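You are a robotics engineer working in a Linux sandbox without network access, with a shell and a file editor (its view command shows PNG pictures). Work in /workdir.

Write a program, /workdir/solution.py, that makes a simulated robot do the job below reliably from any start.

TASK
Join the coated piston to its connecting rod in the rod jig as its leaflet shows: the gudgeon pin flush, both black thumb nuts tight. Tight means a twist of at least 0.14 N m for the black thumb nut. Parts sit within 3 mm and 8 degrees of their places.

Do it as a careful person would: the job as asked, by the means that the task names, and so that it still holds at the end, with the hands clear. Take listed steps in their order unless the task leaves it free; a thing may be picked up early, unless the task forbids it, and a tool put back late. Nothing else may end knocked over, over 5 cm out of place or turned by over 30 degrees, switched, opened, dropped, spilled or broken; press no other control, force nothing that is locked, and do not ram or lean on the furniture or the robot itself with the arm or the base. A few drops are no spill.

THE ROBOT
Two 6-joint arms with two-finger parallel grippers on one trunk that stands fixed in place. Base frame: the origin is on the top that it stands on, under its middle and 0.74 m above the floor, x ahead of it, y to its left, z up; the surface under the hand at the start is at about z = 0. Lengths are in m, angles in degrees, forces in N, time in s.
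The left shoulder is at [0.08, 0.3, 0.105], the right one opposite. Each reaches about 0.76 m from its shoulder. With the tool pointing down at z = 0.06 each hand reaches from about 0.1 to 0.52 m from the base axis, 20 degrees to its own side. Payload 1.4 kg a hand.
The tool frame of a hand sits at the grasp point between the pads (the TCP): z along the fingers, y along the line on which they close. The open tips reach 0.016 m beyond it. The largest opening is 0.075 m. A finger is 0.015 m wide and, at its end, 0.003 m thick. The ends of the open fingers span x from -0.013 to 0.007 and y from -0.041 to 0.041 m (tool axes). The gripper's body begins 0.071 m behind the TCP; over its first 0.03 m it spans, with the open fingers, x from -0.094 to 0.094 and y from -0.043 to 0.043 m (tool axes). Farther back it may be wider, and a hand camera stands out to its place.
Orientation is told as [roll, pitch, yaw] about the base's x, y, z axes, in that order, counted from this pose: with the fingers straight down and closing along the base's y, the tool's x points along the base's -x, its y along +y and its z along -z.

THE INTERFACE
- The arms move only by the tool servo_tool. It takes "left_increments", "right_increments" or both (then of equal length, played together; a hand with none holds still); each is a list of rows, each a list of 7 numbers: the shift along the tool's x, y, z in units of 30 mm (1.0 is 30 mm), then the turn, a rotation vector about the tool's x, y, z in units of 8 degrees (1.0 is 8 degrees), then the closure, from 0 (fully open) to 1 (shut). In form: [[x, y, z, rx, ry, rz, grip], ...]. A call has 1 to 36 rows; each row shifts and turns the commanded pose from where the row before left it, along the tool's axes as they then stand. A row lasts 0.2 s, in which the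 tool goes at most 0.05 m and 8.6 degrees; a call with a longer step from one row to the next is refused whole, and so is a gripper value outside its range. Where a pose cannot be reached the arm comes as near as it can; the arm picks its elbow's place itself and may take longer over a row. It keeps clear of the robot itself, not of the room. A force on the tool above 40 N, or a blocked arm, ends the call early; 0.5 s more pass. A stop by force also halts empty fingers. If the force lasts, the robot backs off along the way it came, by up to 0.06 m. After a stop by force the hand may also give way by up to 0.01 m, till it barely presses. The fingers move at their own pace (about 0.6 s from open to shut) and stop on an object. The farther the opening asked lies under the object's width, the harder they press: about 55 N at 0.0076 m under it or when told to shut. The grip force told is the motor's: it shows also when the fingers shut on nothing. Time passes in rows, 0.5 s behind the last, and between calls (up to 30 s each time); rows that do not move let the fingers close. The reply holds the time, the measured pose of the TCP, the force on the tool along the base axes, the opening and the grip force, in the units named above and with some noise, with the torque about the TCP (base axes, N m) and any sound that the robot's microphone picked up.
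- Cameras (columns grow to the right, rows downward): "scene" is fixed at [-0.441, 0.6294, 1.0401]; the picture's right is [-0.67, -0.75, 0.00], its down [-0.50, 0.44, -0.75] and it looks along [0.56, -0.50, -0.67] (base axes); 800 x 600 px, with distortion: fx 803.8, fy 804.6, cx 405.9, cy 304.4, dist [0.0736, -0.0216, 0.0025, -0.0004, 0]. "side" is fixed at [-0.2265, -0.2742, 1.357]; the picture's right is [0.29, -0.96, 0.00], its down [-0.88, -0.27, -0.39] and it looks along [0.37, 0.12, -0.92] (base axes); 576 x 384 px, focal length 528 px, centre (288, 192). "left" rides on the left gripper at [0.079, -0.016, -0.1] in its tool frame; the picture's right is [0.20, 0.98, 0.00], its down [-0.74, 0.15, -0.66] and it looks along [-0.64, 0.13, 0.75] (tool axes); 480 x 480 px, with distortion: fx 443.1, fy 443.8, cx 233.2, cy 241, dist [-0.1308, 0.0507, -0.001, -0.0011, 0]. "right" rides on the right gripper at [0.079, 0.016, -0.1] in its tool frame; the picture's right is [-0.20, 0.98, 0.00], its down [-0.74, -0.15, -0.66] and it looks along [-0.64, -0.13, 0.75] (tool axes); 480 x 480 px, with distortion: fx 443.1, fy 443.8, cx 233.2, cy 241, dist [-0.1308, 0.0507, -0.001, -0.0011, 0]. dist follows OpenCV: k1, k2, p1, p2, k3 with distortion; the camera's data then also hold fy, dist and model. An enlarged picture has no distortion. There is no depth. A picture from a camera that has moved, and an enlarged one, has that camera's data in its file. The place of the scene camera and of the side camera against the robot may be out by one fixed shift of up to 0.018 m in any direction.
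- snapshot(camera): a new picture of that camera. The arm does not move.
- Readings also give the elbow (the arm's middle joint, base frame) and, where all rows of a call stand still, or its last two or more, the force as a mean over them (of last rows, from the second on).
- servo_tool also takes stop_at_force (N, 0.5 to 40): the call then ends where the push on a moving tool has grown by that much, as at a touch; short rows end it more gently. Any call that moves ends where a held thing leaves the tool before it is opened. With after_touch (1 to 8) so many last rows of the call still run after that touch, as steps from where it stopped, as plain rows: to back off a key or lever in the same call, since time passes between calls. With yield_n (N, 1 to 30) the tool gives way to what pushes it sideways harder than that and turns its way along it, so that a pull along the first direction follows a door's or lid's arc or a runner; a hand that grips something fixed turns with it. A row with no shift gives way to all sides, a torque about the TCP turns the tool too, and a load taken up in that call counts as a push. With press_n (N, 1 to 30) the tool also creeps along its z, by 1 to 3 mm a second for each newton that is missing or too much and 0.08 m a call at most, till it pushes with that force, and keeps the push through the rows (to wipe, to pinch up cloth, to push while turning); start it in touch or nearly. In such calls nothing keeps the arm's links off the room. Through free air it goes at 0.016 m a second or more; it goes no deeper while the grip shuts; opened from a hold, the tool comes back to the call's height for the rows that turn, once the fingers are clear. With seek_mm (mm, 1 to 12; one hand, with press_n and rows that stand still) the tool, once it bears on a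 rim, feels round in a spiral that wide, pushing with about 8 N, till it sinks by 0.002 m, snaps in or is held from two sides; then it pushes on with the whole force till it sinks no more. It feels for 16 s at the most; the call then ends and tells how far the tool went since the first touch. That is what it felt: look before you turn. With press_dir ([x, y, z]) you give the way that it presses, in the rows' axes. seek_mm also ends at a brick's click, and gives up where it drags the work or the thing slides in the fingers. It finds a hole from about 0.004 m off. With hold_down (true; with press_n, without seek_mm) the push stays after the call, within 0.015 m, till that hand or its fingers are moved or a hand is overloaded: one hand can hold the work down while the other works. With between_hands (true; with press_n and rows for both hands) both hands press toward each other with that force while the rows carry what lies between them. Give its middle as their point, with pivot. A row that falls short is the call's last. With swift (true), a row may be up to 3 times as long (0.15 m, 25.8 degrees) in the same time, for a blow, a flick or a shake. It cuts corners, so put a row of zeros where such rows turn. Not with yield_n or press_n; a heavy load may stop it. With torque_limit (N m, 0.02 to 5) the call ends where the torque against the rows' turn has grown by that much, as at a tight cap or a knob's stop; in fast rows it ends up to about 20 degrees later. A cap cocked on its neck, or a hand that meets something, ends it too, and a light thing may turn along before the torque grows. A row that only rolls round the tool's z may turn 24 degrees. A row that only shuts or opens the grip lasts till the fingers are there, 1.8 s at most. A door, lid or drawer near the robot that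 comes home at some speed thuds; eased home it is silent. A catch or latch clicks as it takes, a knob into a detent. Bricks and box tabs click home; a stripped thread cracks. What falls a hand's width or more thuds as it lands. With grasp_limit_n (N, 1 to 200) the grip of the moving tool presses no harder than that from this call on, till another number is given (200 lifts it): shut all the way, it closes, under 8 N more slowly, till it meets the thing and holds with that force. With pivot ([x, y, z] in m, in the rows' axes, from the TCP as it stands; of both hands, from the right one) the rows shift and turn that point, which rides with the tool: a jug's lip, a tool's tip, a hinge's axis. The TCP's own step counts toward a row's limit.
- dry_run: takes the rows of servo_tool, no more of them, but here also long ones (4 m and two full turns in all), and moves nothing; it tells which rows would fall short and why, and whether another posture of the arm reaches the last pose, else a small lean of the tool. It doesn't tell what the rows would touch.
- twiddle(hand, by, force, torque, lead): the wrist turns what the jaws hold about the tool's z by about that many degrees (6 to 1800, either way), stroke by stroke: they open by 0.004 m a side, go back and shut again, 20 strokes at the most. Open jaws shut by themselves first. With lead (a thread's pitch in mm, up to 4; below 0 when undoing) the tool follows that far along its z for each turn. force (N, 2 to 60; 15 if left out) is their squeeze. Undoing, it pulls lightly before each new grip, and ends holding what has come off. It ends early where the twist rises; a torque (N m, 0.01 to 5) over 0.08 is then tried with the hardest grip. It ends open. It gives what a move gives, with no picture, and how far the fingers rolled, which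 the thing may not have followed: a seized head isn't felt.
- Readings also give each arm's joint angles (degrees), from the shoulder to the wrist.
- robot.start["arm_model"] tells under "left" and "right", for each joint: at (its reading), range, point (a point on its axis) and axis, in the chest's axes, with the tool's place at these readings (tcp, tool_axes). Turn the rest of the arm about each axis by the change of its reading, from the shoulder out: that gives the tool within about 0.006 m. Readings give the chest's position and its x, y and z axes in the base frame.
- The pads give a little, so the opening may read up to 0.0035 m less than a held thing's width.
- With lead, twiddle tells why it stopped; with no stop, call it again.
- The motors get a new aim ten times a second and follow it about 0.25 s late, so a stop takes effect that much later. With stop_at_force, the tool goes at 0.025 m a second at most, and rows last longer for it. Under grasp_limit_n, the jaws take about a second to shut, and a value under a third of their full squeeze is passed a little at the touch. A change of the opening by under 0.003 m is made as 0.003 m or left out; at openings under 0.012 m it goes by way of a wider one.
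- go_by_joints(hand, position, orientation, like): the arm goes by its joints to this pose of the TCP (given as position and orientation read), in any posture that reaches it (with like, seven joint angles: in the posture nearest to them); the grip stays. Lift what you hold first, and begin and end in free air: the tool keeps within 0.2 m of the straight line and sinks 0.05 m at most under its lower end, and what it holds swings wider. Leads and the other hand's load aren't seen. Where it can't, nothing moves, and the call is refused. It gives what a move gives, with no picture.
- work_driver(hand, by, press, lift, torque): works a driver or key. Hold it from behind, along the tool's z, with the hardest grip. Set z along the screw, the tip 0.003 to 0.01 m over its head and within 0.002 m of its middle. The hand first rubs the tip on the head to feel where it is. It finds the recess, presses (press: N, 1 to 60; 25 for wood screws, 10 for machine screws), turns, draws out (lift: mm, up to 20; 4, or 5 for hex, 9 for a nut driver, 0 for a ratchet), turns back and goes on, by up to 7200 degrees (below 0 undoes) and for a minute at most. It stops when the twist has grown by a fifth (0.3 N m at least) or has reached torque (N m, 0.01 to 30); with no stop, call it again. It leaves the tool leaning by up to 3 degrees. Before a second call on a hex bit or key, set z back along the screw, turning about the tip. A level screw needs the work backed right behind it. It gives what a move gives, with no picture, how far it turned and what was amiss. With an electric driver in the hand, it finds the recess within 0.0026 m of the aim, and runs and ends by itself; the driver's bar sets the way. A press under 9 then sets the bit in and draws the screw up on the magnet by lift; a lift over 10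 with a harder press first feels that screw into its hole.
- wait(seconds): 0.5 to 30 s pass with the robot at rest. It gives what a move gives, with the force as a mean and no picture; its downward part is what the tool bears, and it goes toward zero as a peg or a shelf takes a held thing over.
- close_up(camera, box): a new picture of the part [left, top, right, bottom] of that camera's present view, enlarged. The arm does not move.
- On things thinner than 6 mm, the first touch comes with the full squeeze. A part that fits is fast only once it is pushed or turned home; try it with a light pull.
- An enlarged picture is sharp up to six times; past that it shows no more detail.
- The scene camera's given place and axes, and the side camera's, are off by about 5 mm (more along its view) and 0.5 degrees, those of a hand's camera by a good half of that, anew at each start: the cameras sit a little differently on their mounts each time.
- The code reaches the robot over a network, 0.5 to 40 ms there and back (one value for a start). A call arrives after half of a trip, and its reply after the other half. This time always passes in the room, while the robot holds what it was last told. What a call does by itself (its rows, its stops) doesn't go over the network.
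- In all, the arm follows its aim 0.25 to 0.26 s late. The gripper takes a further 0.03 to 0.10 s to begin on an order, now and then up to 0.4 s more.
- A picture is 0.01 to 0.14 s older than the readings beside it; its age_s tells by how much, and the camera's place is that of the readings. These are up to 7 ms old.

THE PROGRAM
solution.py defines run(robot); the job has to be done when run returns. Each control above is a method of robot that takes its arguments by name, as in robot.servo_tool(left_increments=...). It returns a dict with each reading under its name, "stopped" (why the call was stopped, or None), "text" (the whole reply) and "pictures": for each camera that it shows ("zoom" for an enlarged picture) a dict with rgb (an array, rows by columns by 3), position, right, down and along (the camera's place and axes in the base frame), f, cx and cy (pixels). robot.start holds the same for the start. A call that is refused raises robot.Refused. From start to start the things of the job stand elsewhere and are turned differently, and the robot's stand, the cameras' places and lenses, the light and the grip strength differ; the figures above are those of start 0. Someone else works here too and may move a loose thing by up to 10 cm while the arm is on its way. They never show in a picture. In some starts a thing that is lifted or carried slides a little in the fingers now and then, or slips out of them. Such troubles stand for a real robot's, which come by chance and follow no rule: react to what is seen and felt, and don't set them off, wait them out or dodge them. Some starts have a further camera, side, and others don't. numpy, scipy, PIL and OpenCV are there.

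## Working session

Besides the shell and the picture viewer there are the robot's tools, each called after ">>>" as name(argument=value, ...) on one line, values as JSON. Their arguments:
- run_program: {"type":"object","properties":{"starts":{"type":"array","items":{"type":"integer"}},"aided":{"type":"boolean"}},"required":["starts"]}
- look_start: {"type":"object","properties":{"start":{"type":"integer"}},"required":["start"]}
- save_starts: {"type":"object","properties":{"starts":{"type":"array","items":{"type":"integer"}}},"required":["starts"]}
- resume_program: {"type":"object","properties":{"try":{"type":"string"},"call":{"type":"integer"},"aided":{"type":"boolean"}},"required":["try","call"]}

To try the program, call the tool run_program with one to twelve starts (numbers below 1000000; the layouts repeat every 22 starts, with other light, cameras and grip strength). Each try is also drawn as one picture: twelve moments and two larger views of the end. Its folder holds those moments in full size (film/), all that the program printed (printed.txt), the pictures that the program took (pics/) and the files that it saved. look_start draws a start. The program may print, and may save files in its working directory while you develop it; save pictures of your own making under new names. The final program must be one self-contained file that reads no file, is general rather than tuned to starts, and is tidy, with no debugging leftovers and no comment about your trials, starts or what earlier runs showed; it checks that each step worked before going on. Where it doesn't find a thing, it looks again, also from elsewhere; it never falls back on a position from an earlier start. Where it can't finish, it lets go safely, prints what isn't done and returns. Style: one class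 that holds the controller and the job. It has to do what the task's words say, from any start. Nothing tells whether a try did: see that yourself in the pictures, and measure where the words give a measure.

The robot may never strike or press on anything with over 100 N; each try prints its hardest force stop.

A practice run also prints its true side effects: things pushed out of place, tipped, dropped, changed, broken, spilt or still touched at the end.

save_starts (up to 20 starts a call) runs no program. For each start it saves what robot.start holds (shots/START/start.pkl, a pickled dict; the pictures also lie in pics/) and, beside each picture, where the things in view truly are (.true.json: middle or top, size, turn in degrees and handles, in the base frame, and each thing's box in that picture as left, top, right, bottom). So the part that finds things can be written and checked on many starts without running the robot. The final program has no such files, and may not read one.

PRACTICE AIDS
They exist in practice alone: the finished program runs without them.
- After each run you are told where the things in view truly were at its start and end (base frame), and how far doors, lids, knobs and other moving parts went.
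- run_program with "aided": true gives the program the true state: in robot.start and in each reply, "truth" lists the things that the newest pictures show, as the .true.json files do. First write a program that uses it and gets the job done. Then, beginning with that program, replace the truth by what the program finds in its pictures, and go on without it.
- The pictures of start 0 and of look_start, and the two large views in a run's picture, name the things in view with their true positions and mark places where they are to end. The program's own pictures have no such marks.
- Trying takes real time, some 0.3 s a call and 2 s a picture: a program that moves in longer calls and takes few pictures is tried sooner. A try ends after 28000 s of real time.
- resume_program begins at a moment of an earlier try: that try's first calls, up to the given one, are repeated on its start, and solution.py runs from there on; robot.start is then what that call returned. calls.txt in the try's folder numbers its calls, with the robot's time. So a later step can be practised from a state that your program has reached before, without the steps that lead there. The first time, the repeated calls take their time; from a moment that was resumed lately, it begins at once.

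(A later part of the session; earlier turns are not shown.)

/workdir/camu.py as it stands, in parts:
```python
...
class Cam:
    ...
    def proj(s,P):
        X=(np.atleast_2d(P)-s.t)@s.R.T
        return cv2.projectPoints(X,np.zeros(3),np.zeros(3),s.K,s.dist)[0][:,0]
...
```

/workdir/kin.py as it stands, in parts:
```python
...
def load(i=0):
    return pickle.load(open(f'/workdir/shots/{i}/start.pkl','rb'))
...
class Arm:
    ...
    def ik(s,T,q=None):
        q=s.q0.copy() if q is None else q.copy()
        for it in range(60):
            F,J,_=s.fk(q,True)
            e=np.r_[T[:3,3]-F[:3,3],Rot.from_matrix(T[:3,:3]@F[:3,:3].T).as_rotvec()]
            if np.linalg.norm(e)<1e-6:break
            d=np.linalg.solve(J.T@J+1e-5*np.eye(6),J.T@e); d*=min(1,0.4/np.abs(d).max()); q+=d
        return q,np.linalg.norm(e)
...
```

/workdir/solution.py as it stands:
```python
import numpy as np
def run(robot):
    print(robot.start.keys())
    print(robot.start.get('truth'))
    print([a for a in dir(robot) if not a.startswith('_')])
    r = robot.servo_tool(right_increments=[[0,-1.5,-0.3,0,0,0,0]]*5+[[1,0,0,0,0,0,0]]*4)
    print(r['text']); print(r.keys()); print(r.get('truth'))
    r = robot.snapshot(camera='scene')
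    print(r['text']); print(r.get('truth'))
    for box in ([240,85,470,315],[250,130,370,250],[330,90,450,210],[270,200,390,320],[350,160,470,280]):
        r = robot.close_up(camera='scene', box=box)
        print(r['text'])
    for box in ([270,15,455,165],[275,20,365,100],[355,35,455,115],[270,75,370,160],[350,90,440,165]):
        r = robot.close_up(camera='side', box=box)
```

View /workdir/view/ortho0.png

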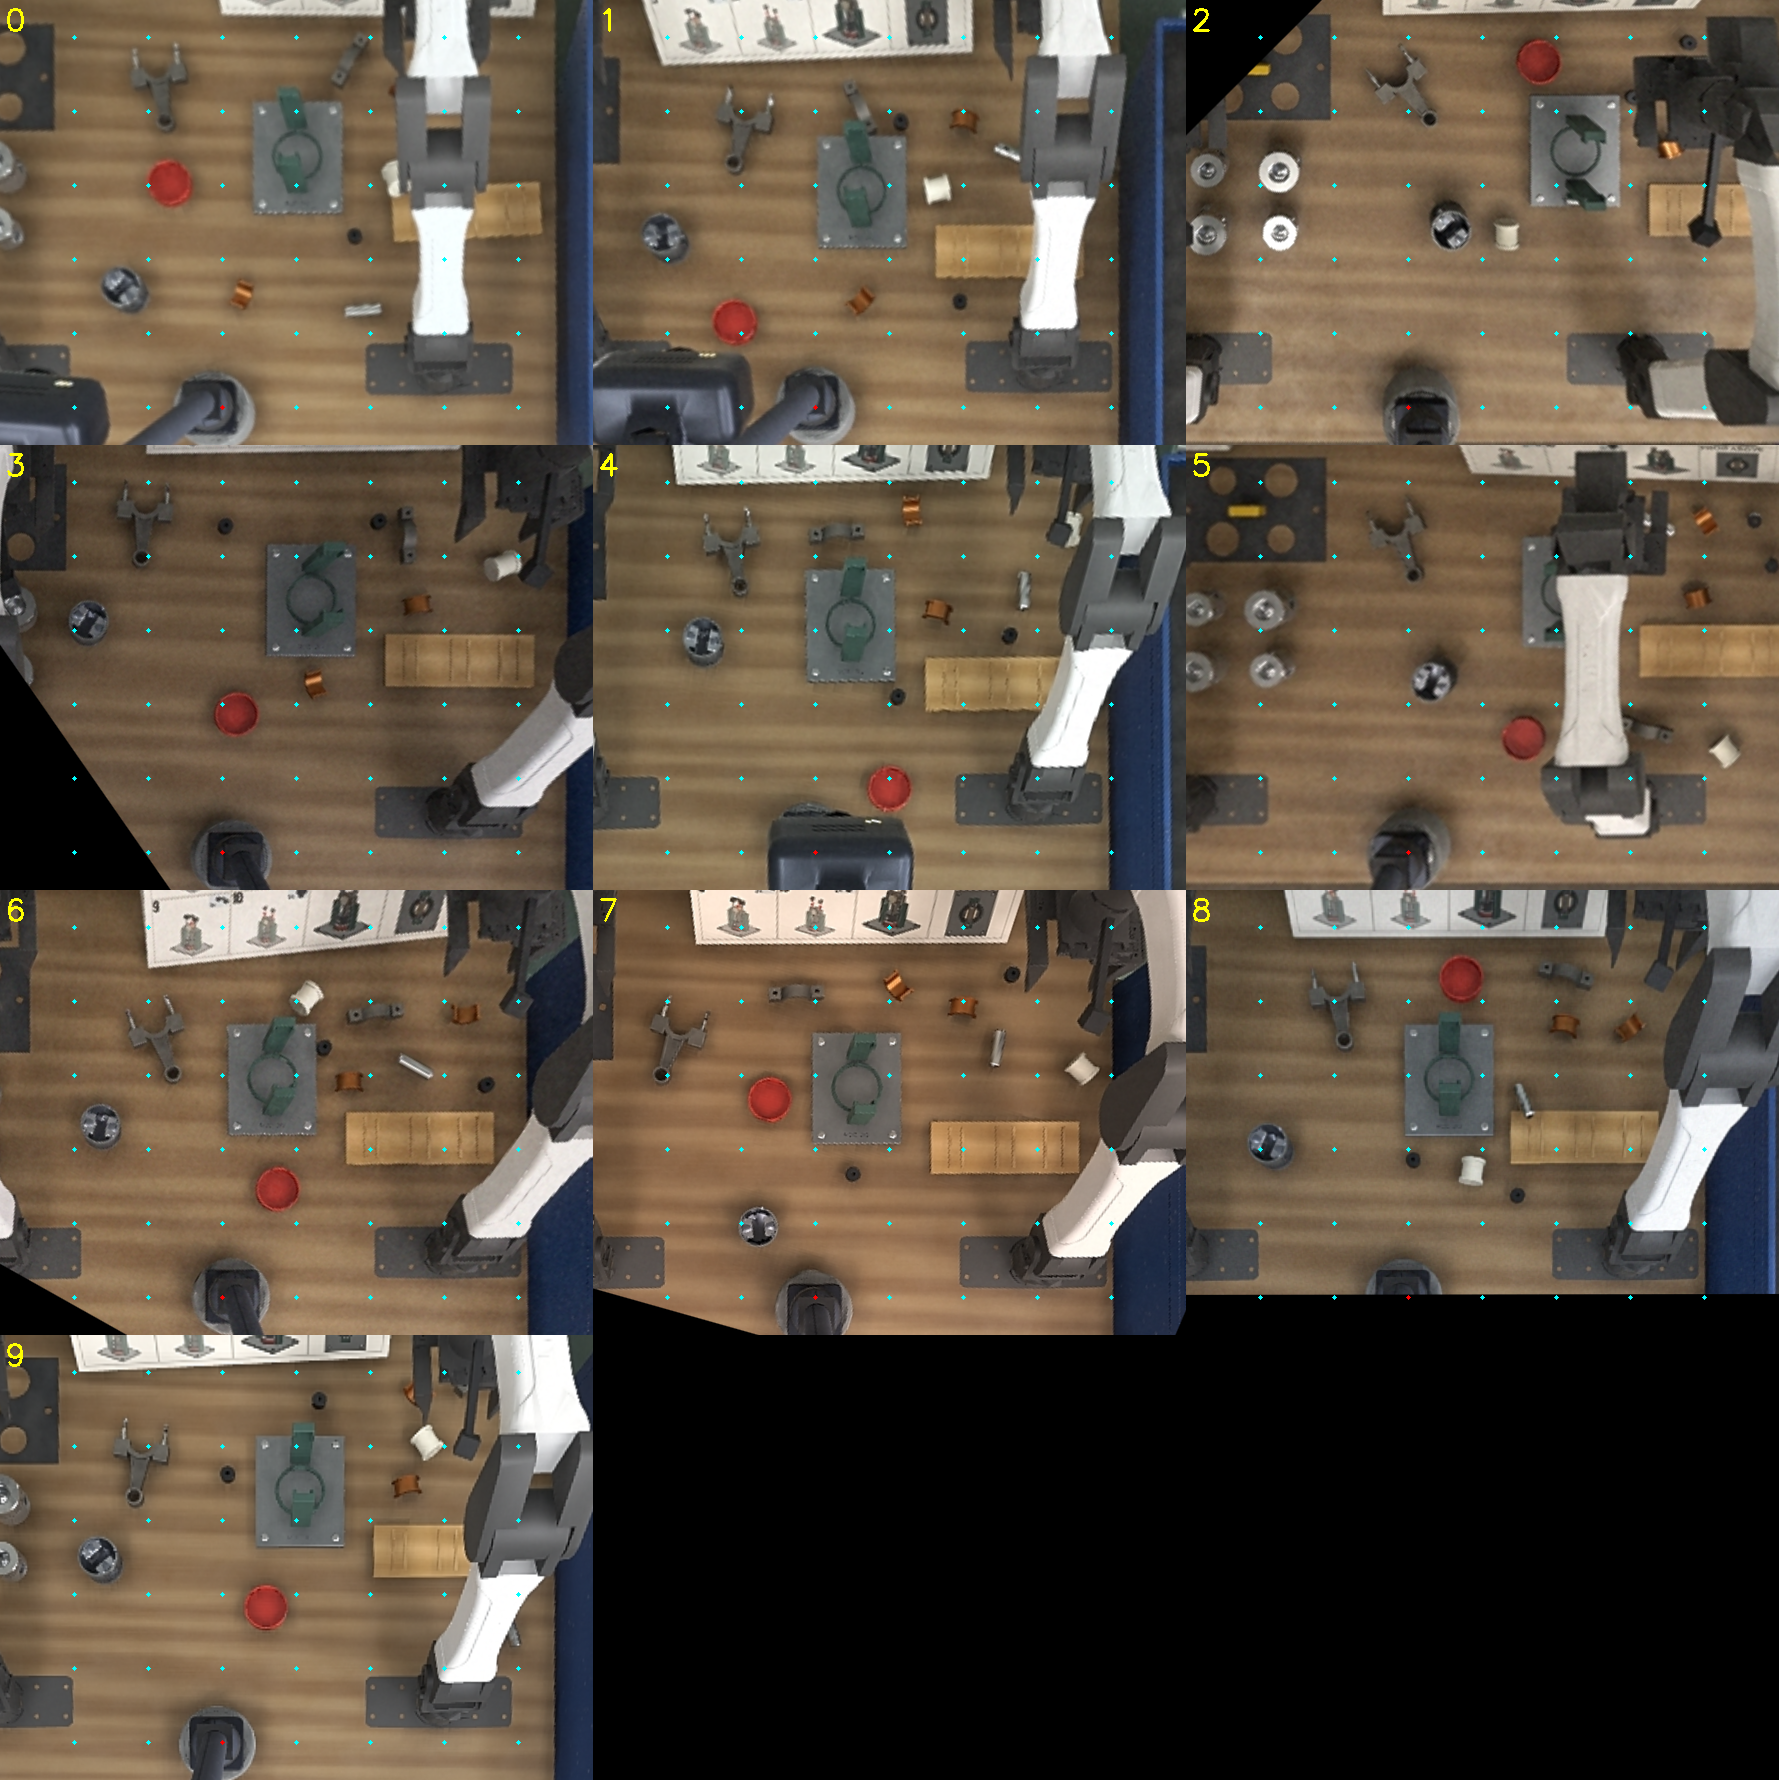

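View /workdir/view/ortho1.png

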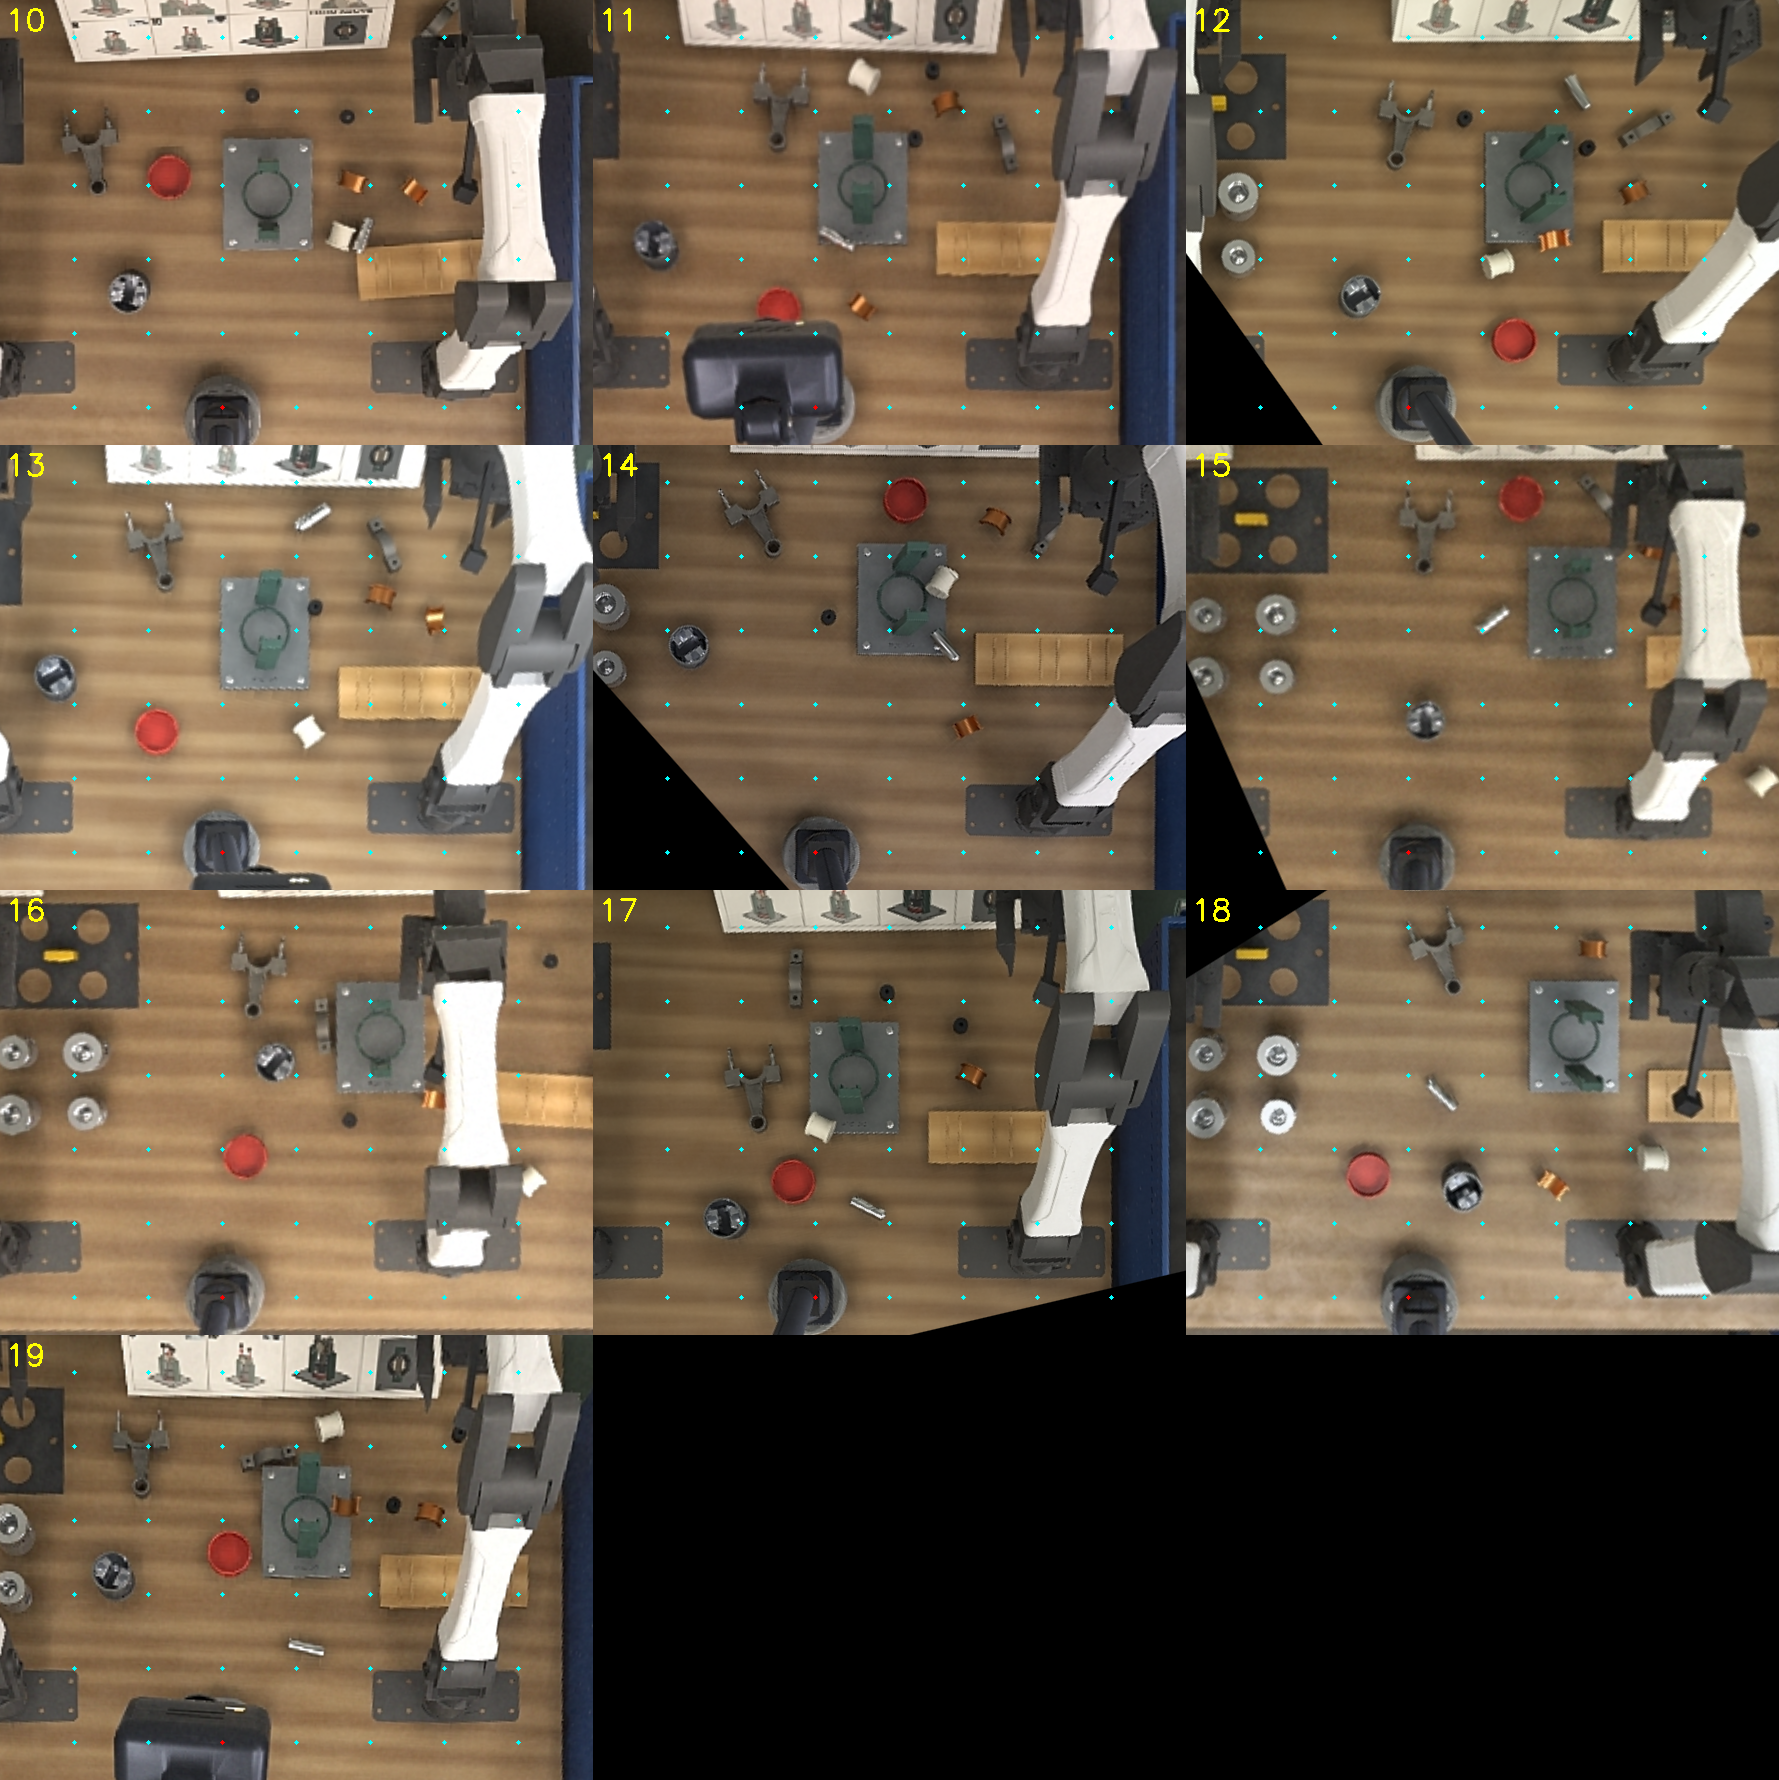

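```bash
cd /workdir
cat > dev0.py <<'EOF'
import numpy as np, pickle, time, os
from scipy.spatial.transform import Rotation as Rot
np.set_printoptions(precision=4,suppress=True,linewidth=200)
DOWN=np.diag([-1.,1,-1])
def pose(p,rpy):
    T=np.eye(4);T[:3,:3]=Rot.from_euler('xyz',rpy,degrees=True).as_matrix()@DOWN;T[:3,3]=p;return T
def rpy(T): return Rot.from_matrix(T[:3,:3]@DOWN).as_euler('xyz',degrees=True)
class Dev:
    def __init__(s,robot):
        s.r=robot; s.last=robot.start; s.log=[]; s.grip={'left':0,'right':0}
        s.cmd={h:s.meas(h) for h in('left','right')}
    def meas(s,h): return pose(s.last[h+'_position'],s.last[h+'_orientation'])
    def take(s,r,tag=''):
        if 'left_position' in r: s.last=r
        s.log.append((tag,{k:v for k,v in r.items() if k!='pictures'}))
        return r
    def rows(s,h,T,step=0.025,ang=7):
        A=s.cmd[h]; d=T[:3,3]-A[:3,3]; w=Rot.from_matrix(A[:3,:3].T@T[:3,:3]).as_rotvec()
        n=int(max(1,np.ceil(np.linalg.norm(d)/step),np.ceil(np.degrees(np.linalg.norm(w))/ang)))
        R=A[:3,:3];out=[]
        for i in range(n):
            out.append([*(R.T@d/n/0.03),*(np.degrees(w)/n/8),s.grip[h]]); R=R@Rot.from_rotvec(w/n).as_matrix()
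        return [[float(x) for x in o] for o in out]
    def move(s,h,T,hold=1,step=0.025,**kw):
        rows=s.rows(h,T,step)+[[0,0,0,0,0,0,s.grip[h]]]*hold
        r=s.take(s.r.servo_tool(**{h+'_increments':rows},**kw),'move'); s.cmd[h]=T.copy()
        M=s.meas(h)
        print(h,'to',T[:3,3],rpy(T).round(1),'err mm',(M[:3,3]-T[:3,3])*1000,np.degrees(Rot.from_matrix(M[:3,:3]@T[:3,:3].T).as_rotvec()).round(1),'F',r[h+'_force'],'q',r[h+'_joint angles'],r['stopped'],[k for k in r if 'reach' in k],list(r['pictures']))
        return r
    def snap(s,c): return s.take(s.r.snapshot(camera=c),'snap')
    def zoom(s,c,box): return s.take(s.r.close_up(camera=c,box=[int(b) for b in box]),'zoom')
    def save(s): pickle.dump(s.log,open('log.pkl','wb'))
EOF
cat dev0.py > solution.py; cat >> solution.py <<'EOF'
def run(robot):
    print(os.getcwd()); t=time.time()
    a=np.random.rand(1000,1000); t=time.time(); a@a; print('mm',time.time()-t)
    d=Dev(robot); h='right'
    J=np.array([0.337,-0.10,0.0])
    d.move(h,pose([0.36,-0.25,0.14],[0,0,0]))
    d.move(h,pose([0.36,-0.25,0.14],[0,0,0]))
    d.move(h,pose([0.36,-0.249,0.14],[0,0,0]))
    d.move(h,pose([0.36,-0.248,0.14],[0,0,0]))
    d.move(h,pose([0.36,-0.247,0.14],[0,0,0]))
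    d.move(h,pose([0.36,-0.246,0.14],[0,0,0]))
    for p,o in [([0.28,-0.11,0.14],[0,0,0]),([0.33,-0.18,0.13],[0,0,80]),([0.33,-0.22,0.07],[0,0,90]),([0.25,-0.19,0.13],[0,0,45]),([0.22,-0.10,0.13],[0,0,0]),
                ([0.25,-0.04,0.13],[0,0,-30])]:
        d.move(h,pose(p,o),hold=2); r=d.snap(h)
        print(r.keys())
    d.save()
EOF
```

```text
(no output)
```

>>> run_program(starts=[0])

```text
start 0: the program ran to its end; ended at 20 s after 18 calls; force stops 0; side effects: none; picture: runs/004_start0/film.png
truly, at the start (base frame, m): 
truly, at the end (base frame, m): 
/workdir/runs/004_start0
mm 0.027387380599975586
right to [ 0.36 -0.25  0.14] [0. 0. 0.] err mm [-0.8 -1.  -3.3] [0.5 0.9 0.5] F [6.8, 0.8, 4.2] q [7.9, 17.3, 0.0, 82.1, 81.4, 89.4, 7.4] None [] []
right to [ 0.36 -0.25  0.14] [0. 0. 0.] err mm [-0.7 -0.9 -3.4] [0.5 0.9 0.4] F [5.2, -0.6, 2.2] q [7.9, 17.3, 0.0, 82.1, 81.4, 89.4, 7.5] None [] []
right to [ 0.36  -0.249  0.14 ] [0. 0. 0.] err mm [-0.9 -1.6 -3.4] [0.4 0.9 0.2] F [3.1, -0.3, 0.7] q [8.0, 17.3, 0.0, 82.1, 81.4, 89.4, 7.7] None [] []
right to [ 0.36  -0.248  0.14 ] [0. 0. 0.] err mm [-1.1 -1.6 -3.6] [0.4 0.9 0.2] F [1.7, -0.8, 0.2] q [8.1, 17.3, 0.0, 82.1, 81.4, 89.4, 7.9] None [] []
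right to [ 0.36  -0.247  0.14 ] [0. 0. 0.] err mm [-1.5 -1.  -3.5] [0.4 0.9 0.3] F [0.5, -1.7, -0.9] q [8.4, 17.3, 0.0, 82.1, 81.4, 89.4, 8.1] None [] []
right to [ 0.36  -0.246  0.14 ] [0. 0. 0.] err mm [-1.5 -1.5 -3.4] [0.4 0.9 0.2] F [-0.4, -1.3, -1.1] q [8.5, 17.3, 0.0, 82.1, 81.4, 89.4, 8.2] None [] []
right to [ 0.28 -0.11  0.14] [0. 0. 0.] err mm [-0.8 -0.8 -3.4] [-0.   1.1  0.5] F [3.6, 2.0, 0.6] q [35.5, 12.3, 0.0, 88.4, 80.2, 89.4, 35.0] None [] []
dict_keys(['stopped', 'text', 'taken', 'pictures'])
right to [ 0.33 -0.18  0.13] [ 0.  0. 80.] err mm [-1.1  3.  -4.4] [-0.3  1.1 -0.2] F [4.8, 3.8, 3.2] q [30.9, 12.0, 0.0, 91.2, 77.9, 89.8, -48.9] None [] []
dict_keys(['stopped', 'text', 'taken', 'pictures'])
right to [ 0.33 -0.22  0.07] [ 0.  0. 90.] err mm [-0.7  2.7 -2.2] [-0.3  1.  -0.4] F [4.3, 4.2, 2.0] q [25.1, 8.1, 0.0, 109.1, 63.9, 89.8, -64.5] None [] []
dict_keys(['stopped', 'text', 'taken', 'pictures'])
right to [ 0.25 -0.19  0.13] [ 0.  0. 45.] err mm [ 0.  -0.8 -6.9] [-0.5  1.3  0.4] F [1.5, -0.9, -2.9] q [32.3, -1.0, 0.0, 106.2, 76.1, 89.7, -13.1] None [] []
dict_keys(['stopped', 'text', 'taken', 'pictures'])
right to [ 0.22 -0.1   0.13] [0. 0. 0.] err mm [-0.1 -3.   0. ] [0.3 0.  0.4] F [-4.1, -5.2, -2.7] q [43.9, 2.3, 0.0, 101.1, 76.4, 89.8, 43.5] None [] []
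dict_keys(['stopped', 'text', 'taken', 'pictures'])
right to [ 0.25 -0.04  0.13] [  0.   0. -30.] err mm [ 0.  -3.3  1.8] [ 0.3 -0.2  0.3] F [-3.3, -5.0, -2.9] q [45.8, 11.7, 0.0, 90.1, 77.8, 89.9, 75.5] None [] []
dict_keys(['stopped', 'text', 'taken', 'pictures'])
```

```bash
cd /workdir; cat > mont.py <<'EOF'
import sys,glob
from PIL import Image, ImageDraw
def mont(files,out,cols=3,size=None):
    ims=[Image.open(f).convert('RGB') for f in files]
    if size: ims=[i.resize((size,int(i.height*size/i.width)),Image.LANCZOS) for i in ims]
    w=max(i.width for i in ims);h=max(i.height for i in ims)
    W=Image.new('RGB',(w*min(cols,len(ims)),h*((len(ims)+cols-1)//cols)))
    for n,(i,f) in enumerate(zip(ims,files)):
        ImageDraw.Draw(i).text((3,3),f.split('/')[-1],fill=(0,255,255)); W.paste(i,((n%cols)*w,(n//cols)*h))
    W.save(out)
if __name__=='__main__':
    mont(sys.argv[3:],'/workdir/view/m.png',int(sys.argv[1]),int(sys.argv[2]) or None)
EOF
python3 mont.py 3 0 $(ls runs/004_start0/pics/0*_right.png | tail -6); cat runs/004_start0/pics/018_right.json
```

```text
cat: runs/004_start0/pics/018_right.json: No such file or directory
```

View /workdir/view/m.png

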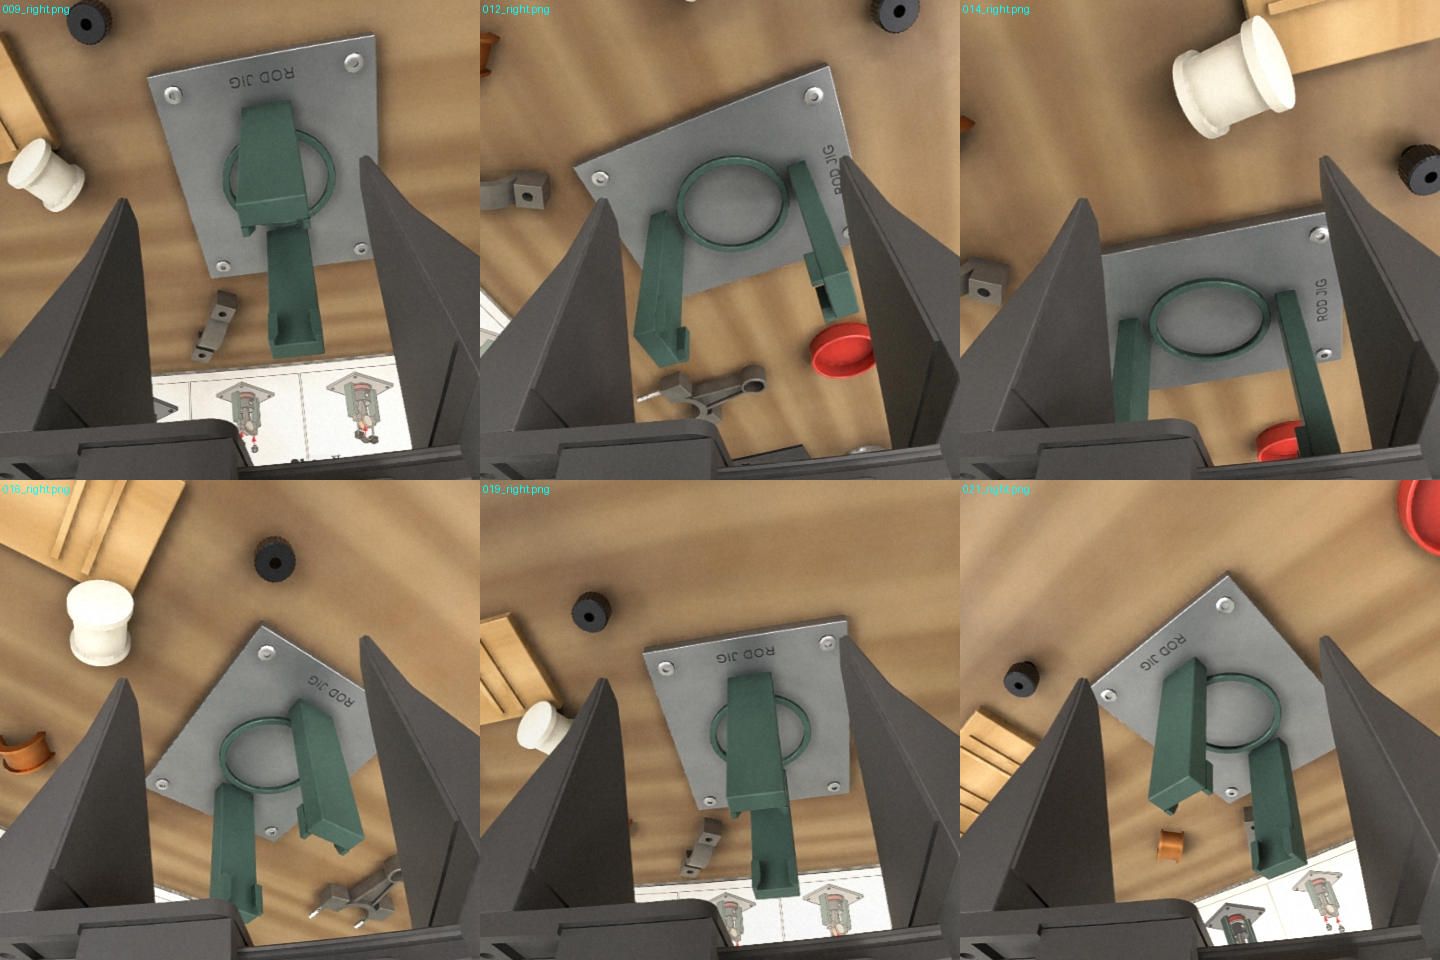

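```bash
cd /workdir; cat >> dev0.py <<'EOF'
import sys; sys.path.insert(0,'/workdir')
from camu import Cam
from kin import Arm
class Dev2(Dev):
    def __init__(s,robot):
        super().__init__(robot); s.pics=[]; s.arm={h:Arm(robot.start,h) for h in('left','right')}
    def ok(s,h,T):
        q,e=s.arm[h].ik(T); L=s.arm[h].lim
        return e<1e-4 and np.all(q>L[:,0]+0.03) and np.all(q<L[:,1]-0.03)
    def shot(s,h,tag,P=None,half=80):
        if P is None or not hasattr(s,'lastcam') or s.lastcam[0]!=s.last['time_s']:
            r=s.snap(h); p=r['pictures'][h]; s.lastcam=(s.last['time_s'],Cam(p))
            s.pics.append(dict(tag=tag,hand=h,zoom=False,pic=p,read={k:v for k,v in s.last.items() if k!='pictures'}))
        if P is not None:
            u,v=np.clip(s.lastcam[1].proj(np.array(P,float))[0],half,479-half)
            r=s.zoom(h,[u-half,v-half,u+half,v+half])
            s.pics.append(dict(tag=tag,hand=h,zoom=True,box=[int(b) for b in [u-half,v-half,u+half,v+half]],pic=r['pictures']['zoom'],read={k:v for k,v in s.last.items() if k!='pictures'}))
    def via(s,h,T,z=0.14):
        A=s.cmd[h].copy(); B=T.copy(); A[2,3]=max(z,A[2,3]); B[2,3]=max(z,B[2,3])
        for X in (A,B): 
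            rows=s.rows(h,X); s.take(s.r.servo_tool(**{h+'_increments':rows})); s.cmd[h]=X.copy()
        return s.move(h,T,hold=2)
    def save(s):
        super().save(); pickle.dump(s.pics,open('pics.pkl','wb'))
EOF
cat > solution.py <<'EOF'
exec(open('/workdir/dev0.py').read())
def run(robot):
    d=Dev2(robot)
    parts=[('nut','right',[0.231,-0.178,0.01],60),('pin','right',[0.1315,-0.19,0.008],80),('shellA','right',[0.152,-0.027,0.008],80),('spool','right',[0.31,-0.23,0.015],80),
      ('shellB','right',[0.42,-0.245,0.008],80),('cap','right',[0.469,-0.1725,0.008],110),('rod','left',[0.4285,0.084,0.008],150),('cup','left',[0.303,0.072,0.01],110),('piston','left',[0.16,0.13,0.03],110)]
    prev='right'
    for name,h,P,half in parts:
        if h!=prev: d.via('right',pose([0.3,-0.3,0.13],[0,0,0])); prev=h
        P=np.array(P); sh=np.array([0.06,0.3 if h=='left' else -0.3]); b=np.degrees(np.arctan2(P[1]-sh[1],P[0]-sh[0]))
        for dy,tilt in [(-80,0),(0,0),(80,0),(0,-25)]:
            T=pose([0,0,0],[0,tilt,b+dy]); 
            off=np.array([-0.02,0,0.05+(0.02 if name in('piston','rod') else 0)]); T[:3,3]=P-T[:3,:3]@off
            if not d.ok(h,T): print('skip',name,dy,tilt); continue
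            if np.all(np.abs(T[:2,3]-[0.337,-0.1])<[0.1,0.07]): print('skipjig',name,dy); continue
            if name=='cap' and dy!=0 or name=='shellB' and dy==80: continue
            d.via(h,T,0.13); d.shot(h,name,P,half)
    d.save()
EOF
```

```text
(no output)
```

>>> run_program(starts=[0])

```text
start 0: the program ran to its end; ended at 152 s after 168 calls; force stops 0; side effects: none; picture: runs/005_start0/film.png
truly, at the start (base frame, m): 
truly, at the end (base frame, m): 
 -0.1842  0.0449] [  0.  -25.   17.3] err mm [-43.9218 142.8833 105.537 ] [  4.9 -32.7 -49.1] F [1.5, 6.5, 1.2] q [53.7, 17.5, 0.0, 88.0, 58.2, 144.7, 80.5] None [] []
right to [ 0.3  -0.3   0.13] [0. 0. 0.] err mm [-60.  285.9  30.3] [  1.7 -39.9 -44. ] F [-0.7, 6.6, 2.2] q [70.4, 9.1, 0.0, 89.5, 82.1, 128.9, 116.5] None [] []
left to [0.4355 0.1027 0.078 ] [   0.     0.  -110.4] err mm [-5.864  18.3516 -2.8   ] [-0.2  0.6 11.2] F [4.5, -2.3, 2.1] q [31.4, 35.9, 0.0, 68.6, 75.9, 89.6, -67.8] None [] []
left to [0.4112 0.0941 0.078 ] [  0.    0.  -30.4] err mm [15.2543 24.6862 -7.2   ] [ -0.5  -0.  -57. ] F [5.1, -3.4, 1.6] q [31.3, 37.1, 0.0, 67.6, 75.2, 89.6, -56.1] None [] []
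left to [0.4155 0.0688 0.078 ] [ 0.   0.  49.6] err mm [ 4.1563 46.3359 -9.4   ] [  -0.2   -0.6 -120.1] F [5.7, -4.1, 0.6] q [31.0, 38.4, 0.0, 65.9, 75.3, 89.6, -39.5] None [] []
left to [0.3873 0.1081 0.063 ] [ -0.  -25.  -30.4] err mm [ 42.3597  30.2738 -12.5892] [ 15.4  12.6 -62.7] F [7.2, -4.0, 0.6] q [26.3, 35.5, 0.0, 74.2, 71.2, 82.7, -66.6] None [] []
left to [0.3139 0.0887 0.06  ] [   0.     0.  -123.2] err mm [108.0558  31.8601 -17.1   ] [-4.2  6.3 23.6] F [6.1, -2.3, -0.4] q [29.2, 36.2, 0.0, 74.7, 71.0, 82.8, -70.4] None [] []
left to [0.2884 0.0857 0.06  ] [  0.    0.  -43.2] err mm [126.5851  30.7152 -18.7   ] [ -7.    2.5 -36.9] F [7.5, -4.0, 0.5] q [29.2, 37.7, 0.0, 72.8, 70.6, 82.8, -51.0] None [] []
left to [0.287 0.06  0.06 ] [ 0.   0.  36.8] err mm [124.7096  48.5872 -13.8   ] [ -7.7  -2.7 -96.7] F [5.6, -2.1, 1.1] q [28.8, 39.2, 0.0, 69.3, 71.5, 82.8, -31.2] None [] []
left to [0.2744 0.0989 0.0469] [  0.  -25.  -43.2] err mm [146.1285  33.2387 -20.263 ] [  4.8  11.  -54. ] F [6.1, -3.4, 0.7] q [23.1, 36.2, 0.0, 78.4, 68.5, 71.4, -72.9] None [] []
left to [0.1752 0.143  0.1   ] [   0.     0.  -139.5] err mm [252.6841 -24.0798 -20.    ] [-11.8  15.1  40.4] F [8.8, -3.3, 2.3] q [24.4, 37.2, 0.0, 64.5, 80.7, 71.4, -74.8] None [] []
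left to [0.1499 0.1472 0.1   ] [  0.    0.  -59.5] err mm [272.3404 -30.6387 -13.    ] [-18.1   4.7 -23. ] F [5.9, -1.5, 1.8] q [24.4, 37.2, 0.0, 63.1, 80.3, 71.4, -58.4] None [] []
left to [0.1413 0.123  0.1   ] [ 0.   0.  20.5] err mm [280.0377  -9.5071 -13.1   ] [-19.4  -7.5 -92. ] F [4.6, -1.6, 2.1] q [24.2, 38.8, 0.0, 60.8, 80.8, 71.4, -48.3] None [] []
left to [0.1358 0.1711 0.085 ] [  0.  -25.  -59.5] err mm [284.5896 -48.6224 -25.3892] [  1.   12.7 -31.3] F [7.2, -3.3, 0.0] q [22.0, 37.1, 0.0, 70.1, 75.9, 66.4, -67.1] None [] []
```

```bash
cd /workdir; head -12 runs/005_start0/printed.txt | cut -c1-200; python3 -c "
import pickle
L=pickle.load(open('runs/005_start0/log.pkl','rb'))
n=0
for i,(t,r) in enumerate(L):
    ex=[l for l in r['text'].split('\n') if not l.startswith(('left_','right_','chest','time','taken')) and 'times; it' not in l]
    if ex and n<12: print(i,r.get('time_s'),ex); n+=1
P=pickle.load(open('runs/005_start0/pics.pkl','rb'))
print({k:(v if k!='rgb' else v.shape) for k,v in P[0]['pic'].items()}); print(P[1]['box'],{k:(v if k!='rgb' else v.shape) for k,v in P[1]['pic'].items()})
"
```

```text
right to [ 0.2167 -0.164   0.06  ] [  0.    0.  -44.5] err mm [3.1665 2.1833 4.6   ] [ 0.5 -0.5  0.3] F [-0.2, -0.7, 2.1] q [29.1, -10.6, 0.0, 128.1, 61.8, 89.8, 73.4] None [] []
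right to [ 0.2147 -0.1896  0.06  ] [ 0.   0.  35.5] err mm [1.3811 2.2158 6.9   ] [ 0.5 -0.4 -0.6] F [0.2, -0.5, 2.4] q [35.6, -6.7, 0.0, 124.1, 62.1, 89.8, 0.6] None [] []
right to [ 0.2396 -0.1961  0.06  ] [  0.    0.  115.5] err mm [0.7879 0.9508 3.4   ] [ 0.5 -0.3 -0.7] F [0.0, -1.4, 2.1] q [41.7, -11.0, 0.0, 128.5, 61.8, 89.8, -73.2] None [] []
right to [ 0.199  -0.2008  0.0469] [  0.  -25.   35.5] err mm [-2.7426  0.1    59.337 ] [-0.5  0.7  0.8] F [0.3, 2.0, 2.7] q [36.0, -37.2, 0.0, 134.5, 58.6, 89.9, -0.3] None ['right hand out of reach,
right to [ 0.1131 -0.1822  0.058 ] [  0.   0. -23.] err mm [46.8068  0.3777 57.    ] [  1.3 -10.3  23. ] F [-1.2, 3.1, 2.5] q [43.4, -28.3, 0.0, 127.2, 71.7, 94.4, 43.0] None [] []
right to [ 0.1206 -0.2068  0.058 ] [ 0.  0. 57.] err mm [54.0998  4.2689 60.1   ] [  1.4 -10.2  23. ] F [-0.4, 2.6, 2.2] q [54.3, -27.3, 0.0, 126.7, 72.2, 95.8, -26.1] None [] []
right to [ 0.1461 -0.2036  0.058 ] [  0.   0. 137.] err mm [42.4786  7.1461 59.5   ] [  5.1  -9.1 -23.6] F [0.0, 3.2, 2.9] q [58.6, -27.9, 0.0, 128.2, 71.9, 96.9, -55.2] None [] []
right to [ 0.1101 -0.2229  0.0449] [ -0. -25.  57.] err mm [32.8946 19.3148 63.037 ] [  4.5  -8.8 -24. ] F [-3.4, 2.5, 3.1] q [67.4, -54.9, 0.0, 140.6, 66.3, 110.8, 28.5] None ['right hand out of reac
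right to [ 0.1322 -0.024   0.058 ] [ 0.   0.  -8.6] err mm [108.2739  -5.2989  92.1   ] [  5.6  -9.7 -23.6] F [-0.1, 1.7, 2.9] q [51.8, 4.1, 0.0, 94.3, 72.3, 96.1, 83.5] None [] []
right to [ 0.1456 -0.046   0.058 ] [ 0.   0.  71.4] err mm [97.187  15.3527 86.5   ] [ 11.3  -5.2 -93.4] F [1.4, 3.3, 1.9] q [51.5, 5.6, 0.0, 93.7, 71.3, 96.1, 73.4] None [] []
right to [ 0.1696 -0.0366  0.058 ] [  0.    0.  151.4] err mm [75.5443 -2.8189 88.4   ] [  15.2    0.4 -139.8] F [0.5, 1.7, 2.8] q [52.6, 8.5, 0.0, 89.6, 71.9, 96.1, 41.1] None [] []
right to [ 0.1395 -0.0642  0.0449] [  0.  -25.   71.4] err mm [78.6367 32.7014 80.937 ] [ -5.   10.7 -75.9] F [4.6, 4.0, 2.2] q [58.7, 5.7, 0.0, 97.3, 69.3, 101.9, 63.0] None [] []
0 0.8 ["right joints allow a turn about the tool's z of: [120.0, -120.0]"]
1 3.1 ["right joints allow a turn about the tool's z of: [40.0, -210.0]"]
2 4.6 ["right joints allow a turn about the tool's z of: [40.0, -210.0]"]
5 5.8 ["right joints allow a turn about the tool's z of: [40.0, -210.0]"]
6 8.7 ["right joints allow a turn about the tool's z of: [130.0, -130.0]"]
7 10.2 ["right joints allow a turn about the tool's z of: [130.0, -130.0]"]
10 11.4 ["right joints allow a turn about the tool's z of: [130.0, -130.0]"]
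11 14.3 ["right joints allow a turn about the tool's z of: [210.0, -40.0]"]
12 15.8 ["right joints allow a turn about the tool's z of: [210.0, -40.0]"]
15 17.0 ["right joints allow a turn about the tool's z of: [210.0, -40.0]"]
16 20.0 ["right joints allow a turn about the tool's z of: [130.0, -130.0]"]
17 20.9 ["right hand out of reach, approached as far as the arm can: row 2 (row 2: the arm would meet the robot's body; short by 0.015 m and 0.0 degrees)", "right joints allow a turn about the tool's z of: [120.0, 0.0]"]
{'position': array([ 0.1731, -0.0964,  0.1644]), 'right': array([0.8287, 0.5596, 0.0137]), 'down': array([ 0.4155, -0.6313,  0.6549]), 'along': array([ 0.3751, -0.537 , -0.7556]), 'f': 443.1, 'cx': 233.2, 'cy': 241.0, 'fy': 443.8, 'dist': array([-0.1308,  0.0507, -0.001 , -0.0011,  0.    ]), 'model': 'radial', 'age_s': 0.022, 'rgb': (480, 480, 3)}
[173, 118, 293, 238] {'position': array([ 0.1731, -0.0964,  0.1644]), 'right': array([0.8287, 0.5596, 0.0138]), 'down': array([ 0.4155, -0.6313,  0.6549]), 'along': array([ 0.3752, -0.537 , -0.7556]), 'f': 1750.8, 'cx': 240.5, 'cy': 491.2, 'age_s': 0.042, 'rgb': (480, 480, 3)}
```

```bash
cd /workdir
cat >> dev0.py <<'EOF'
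class Dev3(Dev2):
    def jump(s,h,T):
        q,e=s.arm[h].ik(T); q=np.degrees(q); like=[q[0],q[1],0,*q[2:]]
        t=s.last['time_s']
        try: r=s.take(s.r.go_by_joints(hand=h,position=[float(x) for x in T[:3,3]],orientation=[float(x) for x in rpy(T)],like=[float(x) for x in like]),'jump')
        except s.r.Refused as ex: print('refused',T[:3,3],rpy(T).round(),ex); return False
        s.cmd[h]=T.copy(); M=s.meas(h)
        print('jump %.1fs'%(r['time_s']-t),T[:3,3].round(3),rpy(T).round(),'err',((M[:3,3]-T[:3,3])*1000).round(1),np.degrees(Rot.from_matrix(M[:3,:3]@T[:3,:3].T).as_rotvec()).round(1),r['stopped'],extra(r))
        return True
    def via(s,h,T,z=0.14):
        A=s.cmd[h].copy(); B=T.copy(); A[2,3]=max(z,A[2,3]); B[2,3]=max(z,B[2,3])
        return s.jump(h,A) and s.jump(h,B) and s.jump(h,T)
def extra(r): return [l for l in r['text'].split('\n') if not l.startswith(('left_','right_','chest','time','taken')) and 'joints allow' not in l]
EOF
cat > solution.py <<'EOF'
exec(open('/workdir/dev0.py').read())
def run(robot):
    d=Dev3(robot)
    parts=[('nut','right',[0.231,-0.178,0.01],50),('pin','right',[0.1315,-0.19,0.008],80),('shellA','right',[0.152,-0.027,0.008],65),('spool','right',[0.31,-0.23,0.015],75),
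      ('shellB','right',[0.42,-0.245,0.008],65),('cap','right',[0.469,-0.1725,0.008],100),('rod','left',[0.4285,0.084,0.008],150),('cup','left',[0.303,0.072,0.01],100),('piston','left',[0.16,0.13,0.03],100)]
    prev='right'
    for name,h,P,half in parts:
        if h!=prev: d.via('right',pose([0.3,-0.3,0.13],[0,0,0])); prev=h
        P=np.array(P); sh=np.array([0.06,0.3 if h=='left' else -0.3]); b=np.degrees(np.arctan2(P[1]-sh[1],P[0]-sh[0]))
        for dy,tilt in [(-80,0),(0,0),(80,0),(0,-25)]:
            T=pose([0,0,0],[0,tilt,b+dy]); 
            off=np.array([-0.02,0,0.05+(0.02 if name in('piston','rod') else 0)]); T[:3,3]=P-T[:3,:3]@off
            if not d.ok(h,T): print('skip',name,dy,tilt); continue
            if np.all(np.abs(T[:2,3]-[0.337,-0.1])<[0.1,0.07]): print('skipjig',name,dy); continue
            if name=='cap' and dy!=0 or name=='shellB' and dy==80: continue
            if d.via(h,T,0.13): d.shot(h,name,P,half)
    d.save()
EOF
```

```text
(no output)
```

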